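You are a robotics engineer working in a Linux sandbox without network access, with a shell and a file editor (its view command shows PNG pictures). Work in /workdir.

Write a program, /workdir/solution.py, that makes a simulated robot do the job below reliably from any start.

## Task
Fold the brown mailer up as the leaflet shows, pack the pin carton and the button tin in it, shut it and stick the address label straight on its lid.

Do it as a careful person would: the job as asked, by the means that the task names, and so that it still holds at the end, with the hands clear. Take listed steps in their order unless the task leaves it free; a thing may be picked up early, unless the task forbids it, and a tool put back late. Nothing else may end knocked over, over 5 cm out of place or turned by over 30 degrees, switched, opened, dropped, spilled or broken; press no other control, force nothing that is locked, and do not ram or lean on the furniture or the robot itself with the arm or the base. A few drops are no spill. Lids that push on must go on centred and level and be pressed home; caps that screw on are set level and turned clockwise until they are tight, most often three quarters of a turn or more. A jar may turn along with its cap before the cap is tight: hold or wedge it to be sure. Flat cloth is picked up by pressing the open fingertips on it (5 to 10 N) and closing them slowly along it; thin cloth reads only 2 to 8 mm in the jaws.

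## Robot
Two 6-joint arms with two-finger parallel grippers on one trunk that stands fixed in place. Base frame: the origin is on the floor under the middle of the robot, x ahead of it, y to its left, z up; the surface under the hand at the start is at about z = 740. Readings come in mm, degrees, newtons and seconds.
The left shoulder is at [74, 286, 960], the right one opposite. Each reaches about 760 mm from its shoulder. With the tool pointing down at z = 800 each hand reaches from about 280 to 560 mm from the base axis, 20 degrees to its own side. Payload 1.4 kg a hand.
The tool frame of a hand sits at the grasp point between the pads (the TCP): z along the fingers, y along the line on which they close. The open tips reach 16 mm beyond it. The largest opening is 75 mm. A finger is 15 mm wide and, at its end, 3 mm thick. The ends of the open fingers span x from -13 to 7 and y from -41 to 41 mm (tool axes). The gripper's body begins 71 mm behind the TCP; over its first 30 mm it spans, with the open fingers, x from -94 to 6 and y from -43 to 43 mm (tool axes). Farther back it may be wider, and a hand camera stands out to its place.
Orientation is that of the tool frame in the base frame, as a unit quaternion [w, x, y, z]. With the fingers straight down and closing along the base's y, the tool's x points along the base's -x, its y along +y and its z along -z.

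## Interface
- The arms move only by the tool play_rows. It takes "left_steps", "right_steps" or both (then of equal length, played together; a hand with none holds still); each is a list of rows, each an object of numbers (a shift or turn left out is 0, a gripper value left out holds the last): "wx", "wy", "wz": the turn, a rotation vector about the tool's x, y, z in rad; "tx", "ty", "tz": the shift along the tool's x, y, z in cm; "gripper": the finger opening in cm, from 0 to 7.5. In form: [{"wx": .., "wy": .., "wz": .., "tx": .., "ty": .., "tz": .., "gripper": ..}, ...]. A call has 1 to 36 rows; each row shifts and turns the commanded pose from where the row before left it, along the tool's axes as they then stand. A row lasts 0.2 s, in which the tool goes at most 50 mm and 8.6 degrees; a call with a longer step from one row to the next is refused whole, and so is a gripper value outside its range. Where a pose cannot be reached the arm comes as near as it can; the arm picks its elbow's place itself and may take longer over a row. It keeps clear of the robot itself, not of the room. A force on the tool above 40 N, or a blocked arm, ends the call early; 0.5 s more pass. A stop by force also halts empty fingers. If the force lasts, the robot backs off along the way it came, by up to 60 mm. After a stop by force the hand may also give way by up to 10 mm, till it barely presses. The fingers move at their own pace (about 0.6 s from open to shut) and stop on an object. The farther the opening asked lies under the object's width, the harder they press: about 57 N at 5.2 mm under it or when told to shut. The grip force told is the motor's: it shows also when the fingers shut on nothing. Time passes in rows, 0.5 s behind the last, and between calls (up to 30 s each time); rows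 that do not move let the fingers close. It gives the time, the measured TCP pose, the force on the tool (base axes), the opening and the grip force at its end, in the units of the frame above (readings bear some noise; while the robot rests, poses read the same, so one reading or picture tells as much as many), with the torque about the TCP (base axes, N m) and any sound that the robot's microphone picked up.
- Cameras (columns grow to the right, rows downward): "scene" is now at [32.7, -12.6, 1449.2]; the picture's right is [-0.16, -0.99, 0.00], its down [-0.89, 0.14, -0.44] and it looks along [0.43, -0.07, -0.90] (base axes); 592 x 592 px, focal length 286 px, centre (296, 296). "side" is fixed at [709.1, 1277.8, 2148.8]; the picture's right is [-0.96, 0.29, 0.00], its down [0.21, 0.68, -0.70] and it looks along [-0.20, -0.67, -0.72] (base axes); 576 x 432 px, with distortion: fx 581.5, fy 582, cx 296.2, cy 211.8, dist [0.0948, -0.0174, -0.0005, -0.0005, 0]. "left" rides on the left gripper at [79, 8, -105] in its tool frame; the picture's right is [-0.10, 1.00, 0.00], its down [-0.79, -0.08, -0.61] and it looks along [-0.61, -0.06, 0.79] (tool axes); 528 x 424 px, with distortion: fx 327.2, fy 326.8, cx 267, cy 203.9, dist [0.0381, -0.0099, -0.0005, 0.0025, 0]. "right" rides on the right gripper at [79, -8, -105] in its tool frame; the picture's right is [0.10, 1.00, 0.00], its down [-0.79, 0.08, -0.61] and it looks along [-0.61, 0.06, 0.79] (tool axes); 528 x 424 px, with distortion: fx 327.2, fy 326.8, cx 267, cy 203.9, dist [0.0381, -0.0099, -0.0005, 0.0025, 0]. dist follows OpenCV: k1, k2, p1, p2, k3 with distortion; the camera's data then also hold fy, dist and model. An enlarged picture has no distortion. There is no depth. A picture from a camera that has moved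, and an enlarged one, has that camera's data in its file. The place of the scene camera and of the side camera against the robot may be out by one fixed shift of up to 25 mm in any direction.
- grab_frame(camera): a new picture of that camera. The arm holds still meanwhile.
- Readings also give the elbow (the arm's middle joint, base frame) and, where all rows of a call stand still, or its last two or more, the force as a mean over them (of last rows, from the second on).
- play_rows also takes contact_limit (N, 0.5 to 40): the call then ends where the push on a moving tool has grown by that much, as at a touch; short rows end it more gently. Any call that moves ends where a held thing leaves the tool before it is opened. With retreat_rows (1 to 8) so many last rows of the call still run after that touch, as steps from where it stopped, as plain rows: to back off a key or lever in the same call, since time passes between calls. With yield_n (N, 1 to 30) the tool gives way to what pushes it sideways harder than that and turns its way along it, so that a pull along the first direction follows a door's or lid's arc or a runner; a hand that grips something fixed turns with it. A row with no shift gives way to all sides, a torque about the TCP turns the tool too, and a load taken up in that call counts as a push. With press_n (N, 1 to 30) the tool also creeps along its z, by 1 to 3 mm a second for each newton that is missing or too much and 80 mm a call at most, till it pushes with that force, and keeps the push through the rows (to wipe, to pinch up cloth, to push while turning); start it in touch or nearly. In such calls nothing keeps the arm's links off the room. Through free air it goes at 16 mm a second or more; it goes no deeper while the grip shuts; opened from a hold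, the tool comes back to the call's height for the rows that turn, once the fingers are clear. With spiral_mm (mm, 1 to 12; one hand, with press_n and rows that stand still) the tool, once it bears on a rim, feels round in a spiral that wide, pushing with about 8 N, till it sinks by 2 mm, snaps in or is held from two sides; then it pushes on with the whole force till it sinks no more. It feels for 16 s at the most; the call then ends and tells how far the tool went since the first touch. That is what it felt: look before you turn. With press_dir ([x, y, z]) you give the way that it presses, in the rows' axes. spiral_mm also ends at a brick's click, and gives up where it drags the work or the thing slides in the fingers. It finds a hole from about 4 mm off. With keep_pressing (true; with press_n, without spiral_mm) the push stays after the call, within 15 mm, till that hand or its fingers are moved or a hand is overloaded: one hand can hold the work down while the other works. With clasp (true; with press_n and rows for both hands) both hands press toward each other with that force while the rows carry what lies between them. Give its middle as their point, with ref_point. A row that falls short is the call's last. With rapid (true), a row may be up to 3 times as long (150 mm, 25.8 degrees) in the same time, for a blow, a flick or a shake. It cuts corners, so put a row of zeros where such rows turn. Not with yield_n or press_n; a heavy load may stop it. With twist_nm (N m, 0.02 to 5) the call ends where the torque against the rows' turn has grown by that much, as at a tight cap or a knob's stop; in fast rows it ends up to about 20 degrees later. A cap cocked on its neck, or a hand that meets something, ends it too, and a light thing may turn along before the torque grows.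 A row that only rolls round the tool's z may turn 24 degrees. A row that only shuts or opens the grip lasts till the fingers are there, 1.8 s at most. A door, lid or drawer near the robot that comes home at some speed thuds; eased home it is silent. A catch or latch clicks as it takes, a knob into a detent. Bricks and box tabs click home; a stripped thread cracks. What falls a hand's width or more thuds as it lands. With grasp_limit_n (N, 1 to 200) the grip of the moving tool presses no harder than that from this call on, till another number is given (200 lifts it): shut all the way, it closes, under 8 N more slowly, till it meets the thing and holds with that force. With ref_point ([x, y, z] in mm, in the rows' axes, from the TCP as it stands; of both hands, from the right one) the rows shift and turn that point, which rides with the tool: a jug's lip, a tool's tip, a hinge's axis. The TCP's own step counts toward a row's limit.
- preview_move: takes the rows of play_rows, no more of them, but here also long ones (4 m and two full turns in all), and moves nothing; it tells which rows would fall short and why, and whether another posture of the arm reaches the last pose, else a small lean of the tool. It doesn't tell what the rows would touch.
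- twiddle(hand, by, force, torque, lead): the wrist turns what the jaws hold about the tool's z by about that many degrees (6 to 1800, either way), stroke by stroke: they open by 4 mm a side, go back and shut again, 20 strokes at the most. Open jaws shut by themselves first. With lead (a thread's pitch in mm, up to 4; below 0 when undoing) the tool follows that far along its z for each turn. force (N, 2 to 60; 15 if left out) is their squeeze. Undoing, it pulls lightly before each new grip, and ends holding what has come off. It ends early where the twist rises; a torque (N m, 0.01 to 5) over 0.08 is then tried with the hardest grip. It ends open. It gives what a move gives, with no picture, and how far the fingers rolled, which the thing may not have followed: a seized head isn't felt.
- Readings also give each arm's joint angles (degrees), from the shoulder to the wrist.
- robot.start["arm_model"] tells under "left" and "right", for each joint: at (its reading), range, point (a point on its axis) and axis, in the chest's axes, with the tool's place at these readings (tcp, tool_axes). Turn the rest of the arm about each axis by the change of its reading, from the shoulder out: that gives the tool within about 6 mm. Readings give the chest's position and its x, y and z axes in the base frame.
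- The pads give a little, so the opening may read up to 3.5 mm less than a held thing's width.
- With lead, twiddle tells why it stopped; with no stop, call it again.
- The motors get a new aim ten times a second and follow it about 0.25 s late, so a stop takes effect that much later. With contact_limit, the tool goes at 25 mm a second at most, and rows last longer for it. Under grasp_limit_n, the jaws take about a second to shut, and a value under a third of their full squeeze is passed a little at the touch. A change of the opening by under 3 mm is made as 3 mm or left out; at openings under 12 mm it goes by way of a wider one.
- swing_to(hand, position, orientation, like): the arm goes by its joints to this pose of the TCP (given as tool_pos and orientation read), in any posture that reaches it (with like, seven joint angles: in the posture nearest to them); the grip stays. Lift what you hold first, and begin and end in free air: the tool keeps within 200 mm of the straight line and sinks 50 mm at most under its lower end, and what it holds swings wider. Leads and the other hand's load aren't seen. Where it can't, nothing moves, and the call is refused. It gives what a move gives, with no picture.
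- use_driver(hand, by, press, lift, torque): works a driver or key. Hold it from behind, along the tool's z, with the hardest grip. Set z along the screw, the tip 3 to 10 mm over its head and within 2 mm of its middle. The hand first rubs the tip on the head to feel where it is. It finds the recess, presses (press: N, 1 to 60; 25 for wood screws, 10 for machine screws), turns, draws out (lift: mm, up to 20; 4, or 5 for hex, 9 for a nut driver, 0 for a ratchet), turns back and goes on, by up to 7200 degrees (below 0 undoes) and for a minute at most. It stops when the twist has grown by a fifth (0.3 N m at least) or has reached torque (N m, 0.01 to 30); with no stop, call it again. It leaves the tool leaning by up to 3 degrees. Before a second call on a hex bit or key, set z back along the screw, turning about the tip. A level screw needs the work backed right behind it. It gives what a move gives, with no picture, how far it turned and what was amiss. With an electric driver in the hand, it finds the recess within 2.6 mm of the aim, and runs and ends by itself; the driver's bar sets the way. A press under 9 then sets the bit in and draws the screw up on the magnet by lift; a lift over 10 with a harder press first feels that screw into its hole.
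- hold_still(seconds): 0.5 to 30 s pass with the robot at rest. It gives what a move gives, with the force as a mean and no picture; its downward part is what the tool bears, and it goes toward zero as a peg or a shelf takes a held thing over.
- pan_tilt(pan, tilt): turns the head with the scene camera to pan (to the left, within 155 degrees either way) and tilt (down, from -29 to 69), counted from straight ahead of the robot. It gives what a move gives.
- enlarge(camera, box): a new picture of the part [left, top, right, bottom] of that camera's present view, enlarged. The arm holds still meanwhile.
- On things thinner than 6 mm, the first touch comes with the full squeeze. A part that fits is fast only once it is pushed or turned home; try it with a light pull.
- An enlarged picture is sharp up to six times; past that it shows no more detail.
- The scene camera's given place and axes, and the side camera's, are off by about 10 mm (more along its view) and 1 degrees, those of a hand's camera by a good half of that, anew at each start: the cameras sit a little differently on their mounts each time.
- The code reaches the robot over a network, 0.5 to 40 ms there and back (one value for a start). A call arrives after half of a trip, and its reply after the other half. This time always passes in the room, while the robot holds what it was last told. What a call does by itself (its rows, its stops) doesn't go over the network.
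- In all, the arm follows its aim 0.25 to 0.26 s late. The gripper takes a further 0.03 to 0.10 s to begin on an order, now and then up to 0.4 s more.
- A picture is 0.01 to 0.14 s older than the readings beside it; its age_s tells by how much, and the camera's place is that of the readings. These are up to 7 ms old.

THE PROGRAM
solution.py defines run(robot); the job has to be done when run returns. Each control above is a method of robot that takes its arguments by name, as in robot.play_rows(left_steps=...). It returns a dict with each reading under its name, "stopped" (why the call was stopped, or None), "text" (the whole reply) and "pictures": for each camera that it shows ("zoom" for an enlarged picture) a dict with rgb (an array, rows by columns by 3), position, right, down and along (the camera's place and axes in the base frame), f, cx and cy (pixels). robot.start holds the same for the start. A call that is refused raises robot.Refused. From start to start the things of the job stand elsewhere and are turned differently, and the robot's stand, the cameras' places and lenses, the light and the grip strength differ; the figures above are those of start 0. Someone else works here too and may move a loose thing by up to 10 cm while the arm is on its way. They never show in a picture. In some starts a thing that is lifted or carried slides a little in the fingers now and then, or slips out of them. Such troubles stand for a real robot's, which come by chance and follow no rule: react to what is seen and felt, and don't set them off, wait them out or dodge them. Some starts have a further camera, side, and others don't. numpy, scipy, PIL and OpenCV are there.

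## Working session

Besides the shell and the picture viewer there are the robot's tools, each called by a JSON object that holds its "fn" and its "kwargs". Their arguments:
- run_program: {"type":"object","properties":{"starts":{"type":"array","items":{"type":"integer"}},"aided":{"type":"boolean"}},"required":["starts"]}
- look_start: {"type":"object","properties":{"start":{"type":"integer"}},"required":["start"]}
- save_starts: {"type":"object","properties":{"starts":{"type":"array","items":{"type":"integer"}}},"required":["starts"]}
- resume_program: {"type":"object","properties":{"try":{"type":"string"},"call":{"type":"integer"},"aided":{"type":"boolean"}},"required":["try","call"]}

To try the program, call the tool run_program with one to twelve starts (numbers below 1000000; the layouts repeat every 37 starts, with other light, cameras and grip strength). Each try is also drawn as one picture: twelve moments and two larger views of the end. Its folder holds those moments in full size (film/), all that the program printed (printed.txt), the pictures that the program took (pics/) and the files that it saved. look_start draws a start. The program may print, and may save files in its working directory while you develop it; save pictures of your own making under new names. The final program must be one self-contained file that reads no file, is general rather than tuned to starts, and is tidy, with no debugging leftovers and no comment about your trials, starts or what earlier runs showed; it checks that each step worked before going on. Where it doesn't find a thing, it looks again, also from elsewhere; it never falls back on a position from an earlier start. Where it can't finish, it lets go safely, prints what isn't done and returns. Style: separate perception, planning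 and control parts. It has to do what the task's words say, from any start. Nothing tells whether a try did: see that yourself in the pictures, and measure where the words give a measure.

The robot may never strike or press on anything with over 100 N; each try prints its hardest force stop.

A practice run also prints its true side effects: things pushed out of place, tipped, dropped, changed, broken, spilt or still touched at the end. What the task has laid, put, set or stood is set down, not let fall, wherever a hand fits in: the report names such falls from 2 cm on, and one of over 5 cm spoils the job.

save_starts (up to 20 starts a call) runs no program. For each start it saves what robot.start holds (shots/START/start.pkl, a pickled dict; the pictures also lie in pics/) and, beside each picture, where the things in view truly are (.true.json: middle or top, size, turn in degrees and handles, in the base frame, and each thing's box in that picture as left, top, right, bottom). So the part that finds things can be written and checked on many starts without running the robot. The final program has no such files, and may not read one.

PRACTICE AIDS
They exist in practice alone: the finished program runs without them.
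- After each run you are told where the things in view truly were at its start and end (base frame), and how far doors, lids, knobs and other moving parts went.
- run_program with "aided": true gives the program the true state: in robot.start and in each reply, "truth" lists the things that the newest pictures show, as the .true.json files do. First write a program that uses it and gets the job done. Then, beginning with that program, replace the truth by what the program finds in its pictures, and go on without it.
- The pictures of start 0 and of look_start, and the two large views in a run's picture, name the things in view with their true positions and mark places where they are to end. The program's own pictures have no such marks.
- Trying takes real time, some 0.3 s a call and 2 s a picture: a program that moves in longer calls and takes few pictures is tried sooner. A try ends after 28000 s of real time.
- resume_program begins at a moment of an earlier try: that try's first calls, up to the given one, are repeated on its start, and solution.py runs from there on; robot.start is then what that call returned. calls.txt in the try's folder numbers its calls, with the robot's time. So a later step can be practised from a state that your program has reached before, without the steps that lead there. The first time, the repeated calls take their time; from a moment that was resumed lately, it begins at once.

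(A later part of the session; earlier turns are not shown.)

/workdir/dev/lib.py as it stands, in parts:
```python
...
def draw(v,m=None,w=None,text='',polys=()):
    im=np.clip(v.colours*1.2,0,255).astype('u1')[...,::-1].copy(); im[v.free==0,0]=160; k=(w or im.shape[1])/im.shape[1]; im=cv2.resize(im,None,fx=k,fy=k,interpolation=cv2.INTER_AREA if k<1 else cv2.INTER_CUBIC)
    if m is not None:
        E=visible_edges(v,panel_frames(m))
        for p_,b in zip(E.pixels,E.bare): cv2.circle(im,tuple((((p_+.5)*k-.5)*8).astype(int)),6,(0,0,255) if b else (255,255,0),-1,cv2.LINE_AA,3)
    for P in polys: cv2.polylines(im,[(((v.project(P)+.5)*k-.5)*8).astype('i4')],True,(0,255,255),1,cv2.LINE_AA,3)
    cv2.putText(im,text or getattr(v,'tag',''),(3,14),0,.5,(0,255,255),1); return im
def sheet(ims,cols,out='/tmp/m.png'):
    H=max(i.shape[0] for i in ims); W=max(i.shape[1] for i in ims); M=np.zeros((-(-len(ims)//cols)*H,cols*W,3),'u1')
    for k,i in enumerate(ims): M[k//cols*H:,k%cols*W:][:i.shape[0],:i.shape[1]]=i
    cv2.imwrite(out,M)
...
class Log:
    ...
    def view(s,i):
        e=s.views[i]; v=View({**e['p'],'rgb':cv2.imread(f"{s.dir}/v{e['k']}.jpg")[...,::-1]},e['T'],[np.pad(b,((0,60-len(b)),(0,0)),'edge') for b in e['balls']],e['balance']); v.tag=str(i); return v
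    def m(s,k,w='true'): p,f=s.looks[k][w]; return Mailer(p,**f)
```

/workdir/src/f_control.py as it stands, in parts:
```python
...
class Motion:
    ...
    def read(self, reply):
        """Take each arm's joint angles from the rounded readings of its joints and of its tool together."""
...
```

View /tmp/m.png

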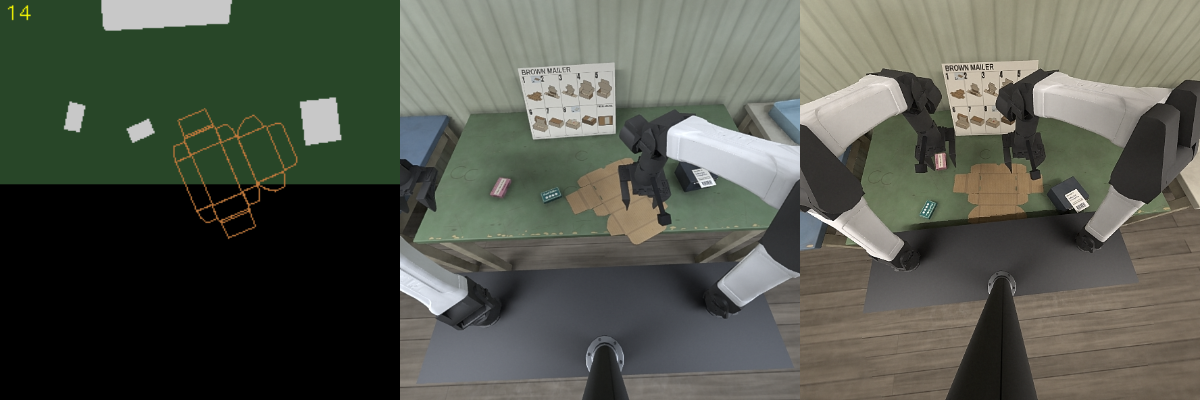

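```bash
cd /workdir && cat > /tmp/a.py <<'E'
exec(open('/workdir/dev/lib.py').read())
ims=[]
for i in range(3): 
    im=cv2.imread(f'/workdir/runs/123_start8/v{i}.jpg'); ims.append(cv2.resize(im,(300,300*im.shape[0]//im.shape[1])))
L=Log('123_start14'); m=L.m(0,'true')
for i in (17,19,22,25,28,46,47): ims.append(draw(L.view(i),m,300)); print(i,L.views[i]['balance'],L.view(i).balance,L.views[i]['T'][:3,3])
for i in (17,18): im=cv2.imread(f'/workdir/runs/123_start14/v{i}.jpg'); ims.append(cv2.resize(im,(300,300*im.shape[0]//im.shape[1])))
sheet(ims,4)
E
python3 /tmp/a.py; sed -n '1,33p;63,215p' src/c_see.py
```

```text
17 [0.4 0.4 0.4] [0.4 0.4 0.4] [ 330.3 -347.3 1078.6]
19 [0.4 0.4 0.4] [0.4 0.4 0.4] [ 281.4 -158.5 1046.4]
22 [0.4 0.4 0.4] [0.4 0.4 0.4] [ 418.1 -119.9 1007.8]
25 [0.4 0.4 0.4] [0.4 0.4 0.4] [ 280.8    0.8 1040.2]
28 [1.  0.9 0.8] [1.  0.9 0.8] [  43.2   -2.8 1457.1]
46 [1.2 1.2 1.1] [1.2 1.2 1.1] [ 334.2  200.  1077.4]
47 [1.1 1.1 1.1] [1.1 1.1 1.1] [ 509.9 1042.3 2118.6]


# =========================================================================== perception: pictures

# Tints, as log(red / green) and log(blue / green), once a camera's colours are balanced on the table.
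TABLE_TINT = np.array([-0.11, -0.29])


def tint_of(colours):
    logs = np.log(colours + 4)
    return logs[..., ::2] - logs[..., 1:2]


def soft_step(values, low, high):
    return np.clip((values - low) / (high - low), 0, 1)


def table_grid(xs, ys, z=TABLE):
    return np.stack(np.meshgrid(xs, ys, z, indexing="ij"), -1)[:, :, 0].astype(float)


class View:
    """A picture without distortion, the frame of its camera, and where the robot is not in the way."""

    def __init__(self, picture, T, robot_balls=(), balance=None):
        self.T, self.f, self.middle = T, picture["f"], np.array([picture["cx"], picture["cy"]]) - 0.5
        self.colours = cv2.GaussianBlur(picture["rgb"].astype(np.float32), (0, 0), 0.8)
        self.free = np.ones(self.colours.shape[:2], np.uint8)
        for balls, part in product(robot_balls, Arm.PARTS):
            self.cover(balls[part], 1.15 * Arm.RADII[part] + 1.5)
        self.balance = self.table_balance() if balance is None else balance
        self.colours *= self.balance
        self.tint = tint_of(self.colours)
    def project(self, points):
        local = (points - self.T[:3, 3]) @ self.T[:3, :3]
        return local[..., :2] / np.maximum(local[..., 2:], 1) * self.f + self.middle

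    def rays(self, pixels):
        return (pixels - self.middle) / self.f @ self.T[:3, :2].T + self.T[:3, 2]

    def pick(self, image, pixels):
        """Values of an image at the nearest pixels; zero outside it and where the robot is."""
        rows, columns = self.free.shape
        u, v = np.moveaxis(np.rint(pixels).astype(int), -1, 0)
        inside = (u >= 0) & (u < columns) & (v >= 0) & (v < rows)
        u, v = u * inside, v * inside
        return (image[v, u].T * (inside * self.free[v, u]).T).T

    def at(self, image, points):
        return self.pick(image, self.project(points))

    @cached_property
    def card(self):
        """From 0 to 1, how much each pixel looks like card."""
        red, blue = np.moveaxis(self.tint, -1, 0)
        return soft_step(red - blue, 0.33, 0.44) * soft_step(red, 0.07, 0.14)

    @cached_property
    def table(self):
        return soft_step(norm(self.tint - TABLE_TINT), 0.16, 0.08)

    @cached_property
    def brown(self):
        """How much of the card's colour there is in each pixel: none in the table, in grey and in the card's cut edges."""
        return self.colours @ np.float32([1, -0.6, -0.4])

    @cached_property
    def evidence(self):
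        """At half size, from 0 to 1: the card's outline facing in each of 16 directions, then lines on the card in each of 8."""
        def slopes(image):
            return cv2.resize(np.dstack(np.gradient(image)[::-1]), None, fx=0.5, fy=0.5, interpolation=cv2.INTER_AREA)
        rims, lines = slopes(cv2.GaussianBlur(self.card, (0, 0), 1.3)), slopes(np.log(self.colours[..., :2].mean(2) + 12))
        lines -= cv2.medianBlur(np.dstack([lines, lines]), 5)[..., :2]
        lines *= cv2.resize(cv2.dilate(self.card, np.ones((7, 7))), lines.shape[1::-1])[..., None]
        ways = turn(EZ, np.arange(16) * 22.5)[:, :2, :2].astype(np.float32)
        layers = [soft_step(-rims @ way[:, 0] - 1.5 * abs(rims @ way[:, 1]), 0.015, 0.08) for way in ways]
        layers += [soft_step(abs(lines @ way[:, 0]) - 1.5 * abs(lines @ way[:, 1]), 0.006, 0.025) for way in ways[:8]]
        return cv2.GaussianBlur(cv2.dilate(np.dstack(layers), np.ones((3, 3))), (0, 0), 0.8)


# =========================================================================== perception: the mailer

class Blank:
    """Points along the panels' edges and on their faces, and a chart of the panels with a cell for each mm."""

    CORNER = np.array([-220, -120])

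    def __init__(self):
        self.chart = np.full((400, 440), -1, np.int8)
        rims = []
        for index, (_, _, _, outline) in enumerate(PANELS.values()):
            cv2.fillPoly(self.chart, [np.rint(outline[:, :2] - self.CORNER).astype(np.int32)], index)
            points, normals = along_outline(outline, 6, 2)
            rims.append(np.c_[points, normals, np.full(len(points), index)])
        rims = np.vstack(rims)
        rims = rims[(abs(rims[:, 0]) < 214) | (abs(abs(rims[:, 1]) - 29) > 12)]  # the tabs are left out
        self.points, self.normals, self.panel = rims[:, :3], rims[:, 3:6], rims[:, 6].astype(int)
        rows, columns = np.nonzero(self.chart[::12, ::12] >= 0)
        self.faces = np.c_[12 * np.c_[columns, rows] + self.CORNER, 0 * rows]
        self.face_panel = self.chart[12 * rows, 12 * columns]
        self.hanging = np.array([[each in hanging_on(name) for name in PANELS] for each in PANELS])

    def hits(self, frames, eye, rays):
        """For each panel and ray, at what depth they meet; infinite where they do not."""
        local = frames[:, :3, :3].transpose(0, 2, 1)
        eyes, rays = local @ (eye - frames[:, :3, 3])[..., None], local @ rays.T
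        depth = -eyes[:, 2] / (rays[:, 2] + 1e-9)
        x, y = (np.clip(eyes[:, i] + depth * rays[:, i] - self.CORNER[i] + 0.5, 0, size - 1).astype(int)
                for i, size in enumerate(self.chart.shape[::-1]))
        return np.where(self.chart[y, x] == np.arange(len(frames))[:, None], depth, np.inf)


BLANK = Blank()
Edges = namedtuple("Edges", "panel points pixels outward length bare")
Edges.__doc__ = """Points on the edges that a view should show; bare ones have no card behind them."""


def panel_frames(mailer):
    return mailer.base @ mailer.frames


def placed(frames, points):
    return np.einsum("nij,nj->ni", frames[:, :3, :3], points) + frames[:, :3, 3]


def visible_edges(view, frames):
    eye, own = view.T[:3, 3], frames[BLANK.panel]
    points, faces = placed(own, BLANK.points), own[:, :3, 2]
    facing = np.sign(((eye - points) * faces).sum(1))[:, None]
    points = points + facing * faces * CARD / 2
    tangents = own[:, :3, 1] * BLANK.normals[:, :1] - own[:, :3, 0] * BLANK.normals[:, 1:2]
    pixels, depth = view.project(points), view.depth(points)
    along = (view.project(points + tangents) - pixels) * facing
    outward, scale = unit(along)[:, ::-1] * [-1, 1], view.f / depth
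    middles = view.project(points - facing * faces * CARD / 2)
    inside, outside = (BLANK.hits(frames, eye, view.rays(middles + mm * scale[:, None] * outward)) for mm in (-2.5, 3.5))
    behind, far = frames[outside.argmin(0), :3], outside.min(0)
    flush = (abs((behind[..., 2] * faces).sum(1)) > 0.85) & (abs(((points - behind[..., 3]) * behind[..., 2]).sum(1)) < 3)
    flush &= np.isfinite(far)
    seen = (inside.argmin(0) == BLANK.panel) & np.isfinite(inside.min(0)) & ~flush & (far > depth - 6)
    seen &= view.pick(view.free, pixels) > 0
    return Edges(*(each[seen] for each in (BLANK.panel, points, pixels, outward, norm(along) / scale, np.isinf(far))))


def measure_edges(view, edges, reach):
    """For each edge point, how far outward (mm) the picture shows the edge, in what direction, and how surely."""
    scale, offsets = view.f / view.depth(edges.points), np.linspace(-reach - 1, reach + 1, int(4 * reach) + 9)
    pixels = edges.pixels[:, None] + (offsets * scale[:, None])[..., None] * edges.outward[:, None]
    inner, outer = (map_coordinates(view.brown, (pixels + step * edges.outward[:, None]).T[::-1], order=1, mode="nearest").T
                    for step in (-1.2, 1.2))
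    fall = np.where(edges.bare[:, None], inner - outer, np.maximum(inner - outer, 0.7 * (outer - inner)))
    fall *= view.pick(view.card, pixels - 3 * edges.outward[:, None]) > 0.3
    rows, best = np.arange(len(fall)), (fall * (1 - 0.5 * abs(offsets) / reach))[:, 1:-1].argmax(1) + 1
    a, b, c = (fall[rows, best + i] for i in (-1, 0, 1))
    found = offsets[best] + (offsets[1] - offsets[0]) * np.clip((a - c) / np.minimum(2 * (a - 2 * b + c), -1e-6), -1, 1)
    sure = soft_step(b / (np.maximum(inner, outer)[rows, best].clip(0) + 8), 0.05, 0.2) * (abs(found) < reach)
    rays = view.rays(edges.pixels)
    across = view.rays(edges.pixels + edges.outward) - rays
    direction = unit(np.cross(rays, np.cross(across, view.T[:3, 2])))
    return found * (direction * unit(across)).sum(1), direction, sure * edges.length * np.where(edges.bare, 1, 0.5)


def twist_rates(points, directions, centre):
    """How far points move along directions for each part of a small turn about a centre, and of a shift."""
    return np.c_[np.cross(points - centre, directions), directions]


def twist_about(centre, six):
    return frame(centre) @ small_frame(six) @ frame(-centre)


def likely_place(views, mailer, places):
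    """That one of the places at which most of the mailer lies on what looks like card, and the share that does."""
    points = placed(mailer.frames[BLANK.face_panel], BLANK.faces)[::2]
    shares = []
    for chunk in np.array_split(places, len(places) // 2000 + 1):
        bases = level_frame(chunk, TABLE + CARD / 2)
        spots = points @ bases[:, :3, :3].transpose(0, 2, 1) + bases[:, None, :3, 3]
        shares.append(np.mean([view.at(view.card - (1 + view.table) / 2, spots).mean(1) for view in views], 0))
    shares = np.concatenate(shares)
    return places[shares.argmax()], 2 * shares.max()


def places_around(place, mm, degrees, count=9, turns=9):
    shifts = np.linspace(-mm, mm, count)
    return place + np.array(list(product(shifts, shifts, np.linspace(-degrees, degrees, turns))))
```

View /tmp/m.png

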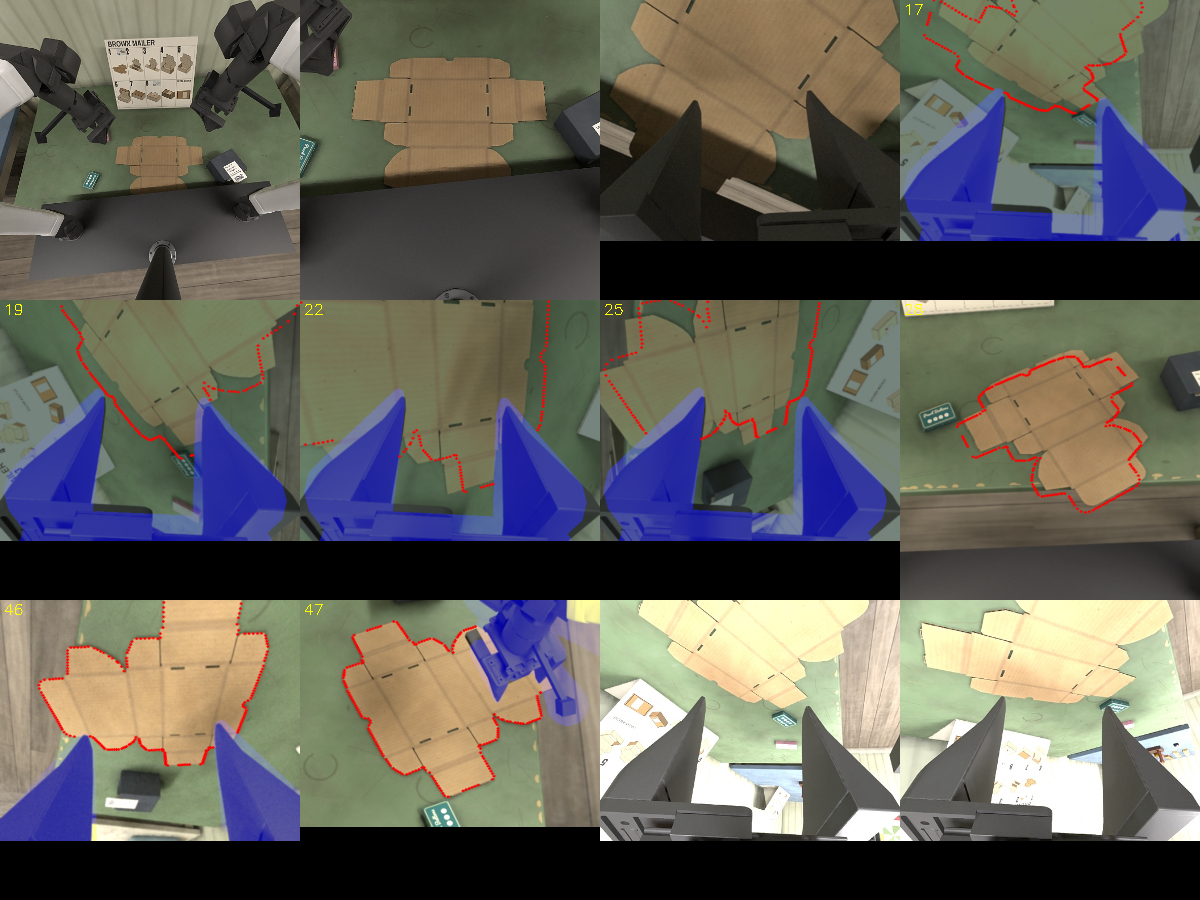

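```bash
cd /workdir && wc src/*.py && cat src/h_job.py
```

```text
   339   1921  14056 src/a_geom.py
   166    855   7034 src/b_model.py
   356   2381  18895 src/c_see.py
   172   1304  10148 src/c_track.py
   417   2804  23543 src/d_plan.py
   584   4799  35236 src/e_strokes.py
   180   1146   9921 src/f_control.py
   311   1654  15280 src/g_hands.py
   330   1477  15142 src/h_job.py
  2855  18341 149255 total


# =========================================================================== control: the job

class Job:
    """Does the steps one after the other, and looks after each whether it has worked."""

    def __init__(self, robot):
        self.motion, self.world = Motion(robot), World()
        self.arms = self.motion.arms
        self.planner = Planner(self.world, self.arms)
        self.hands = Hands(self.motion, Eyes(robot, self.arms), self.planner)
        self.lookout = Lookout(self.hands)
        self.packed = []  # the corners of the items in the mailer, against its base
        self.tried = 0  # strokes made so far for the step in hand

    @property
    def mailer(self):
        return self.world.mailer

    def slide(self, route):
        """Slide the mailer along a route, as far as the hands can go."""
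        plan, place = self.planner.tow(route)
        if plan:
            done = self.hands.perform(plan)
        else:
            strokes, place = self.planner.drag(route)
            done = self.hands.drag(strokes)
        if done:
            self.world.mailer = self.mailer.but(place)
        self.lookout.look()

    def attempts(self, count):
        """Count some attempts, with more and more liberty to do things in another way."""
        for attempt in range(count):
            self.planner.whim = 5 * attempt
            yield attempt

    def prepare(self, what, ways, **options):
        """A plan for one of the strokes that ways gives, the mailer being slid to where it can be made."""
        for _ in range(7):
            strokes, holds = ways()
            plan = self.planner.here(strokes, holds, **options)
            if plan:
                return plan
            route = self.planner.route(strokes, holds, 24, **options)
            if route is None:
                break
            self.slide(route)
            self.planner.whim += 3
        raise Trouble("there is no room on the table for " + what)

    def level(self):
        """A mailer that has tipped onto its lid is patted down; if it tips again, its back wall is folded further."""
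        for attempt in range(3):
            if self.mailer["rear"] > 4:
                self.hands.perform(self.prepare("setting the mailer down", lambda: (
                    wall_pushes(self.mailer.but(rear=0), "back", 100) if attempt else (pats(self.mailer), None))))
                self.lookout.look()

    def achieve(self, what, done, ways, tries=6):
        """Repeat the strokes that ways gives until done says so."""
        for self.tried in self.attempts(tries):
            self.level()
            if done():
                return
            self.hands.perform(self.prepare(what, ways))
            self.lookout.look()
        if not done():
            raise Trouble(what + " did not work")

    def set_up(self):
        self.lookout.calibrate()
        self.lookout.survey()
        self.lookout.look()

    def lay_out(self):
        """Turn the flat mailer so that its front is about towards the robot; later steps slide it on as they need."""
        for _ in self.attempts(6):
            route = self.planner.route(front_folds(self.mailer.but(front=45), [59]))
            if route is None or norm((route[-1] - route[0]) * [1, 1, 3]) < 70:
                return
            self.slide(route)

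    def raise_walls(self):
        """The back wall is half raised first, as a low lid tips the mailer and an upright one is in the hands' way."""
        def lift(name, least):
            self.achieve(f"lifting the {name} wall", lambda: self.mailer[name] > least,
                         lambda: (lifts(self.mailer, name), None), 8)

        def push(name, least, top):
            self.achieve(f"folding the {name} wall", lambda: self.mailer[name] > least,
                         lambda: wall_pushes(self.mailer, name, top + min(2 * self.tried, 7)))
        lift("back", 27)
        lift("front", 39)
        self.achieve("folding the front wall", lambda: self.mailer["front"] > 62, lambda: (front_folds(self.mailer), None), 4)
        push("back", 42, 100)
        push("front", 75, 149)
        push("back", 83, 149)

    def turn_ears(self):
        for name in ("back_earR", "front_earR", "back_earL", "front_earL"):
            self.achieve("turning an ear in", lambda: self.mailer[name] > 68,
                         lambda: ear_pushes(self.mailer, name), 6)

    def close_side(self, letter):
        def ways():
            for ear in ("back_ear" + letter, "front_ear" + letter):
                if self.mailer[ear] < 58:
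                    return ear_pushes(self.mailer, ear)
            if self.mailer["outer" + letter] < 32:
                return side_lifts(self.mailer, letter)
            lean = self.mailer["back"] + self.mailer["lid"] / 2
            loose = not any(map(self.mailer.side_is_home, "LR"))
            if loose and not 84.5 < lean < 90 and not {self.tried - 2, self.tried - 1} <= settings:
                settings.add(self.tried)
                return back_settings(self.mailer)
            return roll_overs(self.mailer, letter)
        settings = set()
        self.achieve("closing a side", lambda: self.mailer.side_is_home(letter), ways, 10)

    def pack(self, name, x, squeeze):
        """Set an item down in the mailer, x to the right of its middle, holding it with a force of squeeze."""
        def picks(arm):
            plans = {pitch: self.planner.here(item_picks(self.mailer, things[name], pitch, squeeze), spare=[name], arms=[arm])
                     for pitch in ITEM_PITCHES}
            return {pitch: plan for pitch, plan in plans.items() if plan}

        def ways():
            drops.update({drop: pitch for pitch in pitches for drop in item_drops(self.mailer, name, item_grip(pitch), squeeze, x)})
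            return list(drops), None

        def in_place(arm):
            return confirmed or self.lookout.still_at(arm, name, things[name].T)

        things = self.world.things
        for attempt in self.attempts(8):
            before, drops = things[name], {}
            self.lookout.find_item(name)
            confirmed = attempt > 0 and gap(before.T, things[name].T)[0] < 5
            if self.mailer.holds(things[name]):
                item = things.pop(name)
                self.packed.append(apply(inverse(self.mailer.base) @ item.T, item.outline))
                return
            arm = max(self.arms, key=lambda arm: len(picks(arm)))
            pitches = list(picks(arm))
            if pitches:
                drop = self.prepare("packing", ways, spare=ITEMS, arms=[arm])
                self.hands.make_way(arm, self.mailer.base @ drop.stroke.poses)
                pick = picks(arm).get(drops[drop.stroke])
                if pick and self.hands.perform(pick, check=in_place):
                    self.transfer(name, pick, x, squeeze)
            else:
                plan, shift = self.planner.fetch(name)
                if self.hands.perform(plan, check=in_place):
                    things[name] = things[name].at(frame(shift) @ things[name].T)
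        raise Trouble(f"packing the {name} did not work")

    def transfer(self, name, pick, x, squeeze):
        """Carry an item that has been picked up into the mailer; if that cannot be done, put it back."""
        arm, base, item = pick.arm, self.mailer.base, self.world.things.pop(name)
        grip = inverse(item.T) @ base @ pick.stroke.work[-1].pose
        try:
            self.set_down(arm, name, grip, x, squeeze)
            T = arm.pose @ inverse(grip)
            item = item.at(level_frame([*T[:2, 3], bearing(T[:3, 0])], item.T[2, 3]))
        except Trouble:
            self.hands.carry(arm, base @ pick.stroke.poses[-1], item_load(name, grip))
            self.motion.follow(arm, pick.stroke.work[::-1], base)
        finally:
            self.world.things[name] = item
        self.hands.busy.discard(arm)

    def set_down(self, arm, name, grip, x, squeeze):
        """Lower a held item into the mailer and let go of it, unless it slips out on the way."""
        def holding():
            return abs(arm.opening - ITEMS[name][1]) < 6

        def planned(grip):
            return self.planner.here(item_drops(self.mailer, name, grip, squeeze, x, floor), spare=ITEMS, arms=[arm])

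        floor = ITEM_HEIGHT * any((corners[:, 0] * np.sign(x)).max() > 4 for corners in self.packed)
        for _ in range(4):
            plan = planned(grip)
            if not (holding() and plan):
                break
            self.hands.make_way(arm, self.mailer.base @ plan.stroke.poses)
            arrived = self.hands.carry(arm, self.mailer.base @ plan.stroke.poses[0], item_load(name, grip))
            if arrived and self.hands.mailer_stays(arm):
                drop = (planned(self.lookout.grip_on(arm, name, grip)) or plan).stroke
                if holding() and self.motion.follow(arm, [step._replace(opening=0) for step in drop.work], self.mailer.base):
                    self.hands.finish(arm, drop)
                    return
        if arm.opening > 8:
            raise Trouble(f"the {name} cannot be set down")

    def fold_wings(self):
        for letter in "RL":
            self.achieve("folding a wing", lambda: self.mailer["wing" + letter] > 90 - 2 * self.tried,
                         lambda: (wing_folds(self.mailer, letter), wall_holds(self.mailer, self.mailer)), 4)

    def fold_tuck(self):
        """The tuck flap is to keep enough of its fold to be guided in, and enough spring to keep the lid shut."""
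        self.achieve("folding the tuck flap", lambda: self.mailer["tuck"] > 57 - self.tried,
                     lambda: tuck_folds(self.mailer, 112 + 3 * self.tried))

    def shut_lid(self):
        def ways():
            if self.mailer["lid"] > 63 and self.mailer["tuck"] > 85:
                return lid_presses(self.mailer), None
            return tuck_ins(self.mailer)
        self.achieve("shutting the lid", lambda: self.mailer["lid"] > 87, ways, 5)

    def take_label(self):
        """Peel the label off its feeder; gives the hand's grip on it and the plan for pressing it on, or None."""
        def picks(arm):
            plans = {grip: self.planner.here(label_picks(self.mailer, label, grip), spare=["feeder"], arms=[arm])
                     for grip in LABEL_GRIPS}
            return {grip: plan for grip, plan in plans.items() if plan}

        def ways():
            lays.update({lay: grip for grip in grips for lay in label_lays(self.mailer, grip, grips[grip].stroke.merit)})
            return label_dabs(self.mailer, [(0, 22)]), list(lays)

        def in_place(arm):
            return self.tried > 0 and gap(before, label)[0] < 5 or self.lookout.still_at(arm, "label", label)

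        before = self.world.label
        self.lookout.find_label()
        label, lays = self.world.label, {}
        arm = max(self.arms, key=lambda arm: len(picks(arm)))
        grips = picks(arm)
        if not grips:
            raise Trouble("the label is out of reach")
        plan = self.prepare("sticking the label on", ways, arms=[self.planner.other(arm)])
        pick = picks(arm).get(lays[plan.hold])
        if pick and (self.hands.perform(pick, check=in_place) or arm.opening < 3):
            return lays[plan.hold], plan
        return None

    def lay_label(self, grip, plan):
        """Bring the held label square over its place, lay it on and press it, and let go; False if it is not in the hand."""
        presser, press, arm, lay = plan
        move, load = np.eye(4), TIP + [[-30, 0, LABEL_FREE], [30, 0, LABEL_FREE]]
        for _ in range(3):
            self.hands.make_way(arm, self.mailer.base @ lay.poses)
            if self.hands.carry(arm, self.mailer.base @ lay.poses[0], load) and self.hands.mailer_stays(arm):
                break
        self.hands.travel(presser, self.planner.vantage(presser, 20))
        for _ in range(5):
            self.motion.follow(arm, [lay.work[1]._replace(exact=False)], move @ self.mailer.base)
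            label = self.lookout.label_in(arm, grip)
            if label is None:
                self.hands.back_off(arm)
                return False
            more = squaring(self.mailer, label)
            far, angle = gap(label, more @ label)
            if far < 4 and angle < 1.2:
                break
            move = blend(move, more @ move, 0.8)
        if self.hands.work(arm, lay.work[2:], move):
            pressing = self.hands.begin(presser, press)
            self.hands.finish(arm, lay, move)
            if pressing:
                self.hands.finish(presser, press)
        return True

    def stick_label(self):
        spots, taken = list(product((-18, 18), (34, 17, 0, -17, -35))), None
        for self.tried in self.attempts(5):
            if self.lookout.label_on_lid() is None:
                try:
                    taken = self.take_label()
                except Trouble:
                    if not taken:  # else it may still cling to a finger
                        raise
                if taken:
                    self.lay_label(*taken)
                self.lookout.look()
            elif self.hands.perform(self.prepare("pressing the label on", lambda: (label_dabs(self.mailer, spots), None))):
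                self.lookout.look()
                label = self.lookout.label_on_lid()
                if label is not None and abs(bearing(label[:3, 0])) < 6:
                    return
                break
        raise Trouble("the label does not lie straight on the lid")

    def stand_clear(self):
        self.hands.let_go()
        for arm in self.arms:
            self.hands.go(arm, self.planner.parked(arm))

    def steps(self):
        """What is to be done, in the leaflet's order."""
        return {
            "finding the things": self.set_up,
            "laying the mailer out": self.lay_out,
            "raising the front and back walls": self.raise_walls,
            "turning the ears in": self.turn_ears,
            "closing the left side": lambda: self.close_side("L"),
            "closing the right side": lambda: self.close_side("R"),
            "packing the button tin": lambda: self.pack("button tin", 34, 12),
            "packing the pin carton": lambda: self.pack("pin carton", -32, 6),
            "folding the wings": self.fold_wings,
            "folding the tuck flap": self.fold_tuck,
            "shutting the lid": self.shut_lid,
            "sticking the label on": self.stick_label,
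            "seeing that the lid stays shut": self.shut_lid,
        }


def run(robot):
    job, troubles = Job(robot), (Trouble, robot.Refused)
    left = job.steps()
    try:
        for name, step in list(left.items()):
            try:
                step()
            except troubles:
                job.hands.let_go()
                if job.lookout.seen:
                    job.lookout.look()
                step()
            del left[name]
    except troubles as trouble:
        print(f"Stopped: {trouble}. Not done: {', '.join(left)}.")
    try:
        job.stand_clear()
    except troubles as trouble:
        print(f"The hands are not parked: {trouble}.")
```

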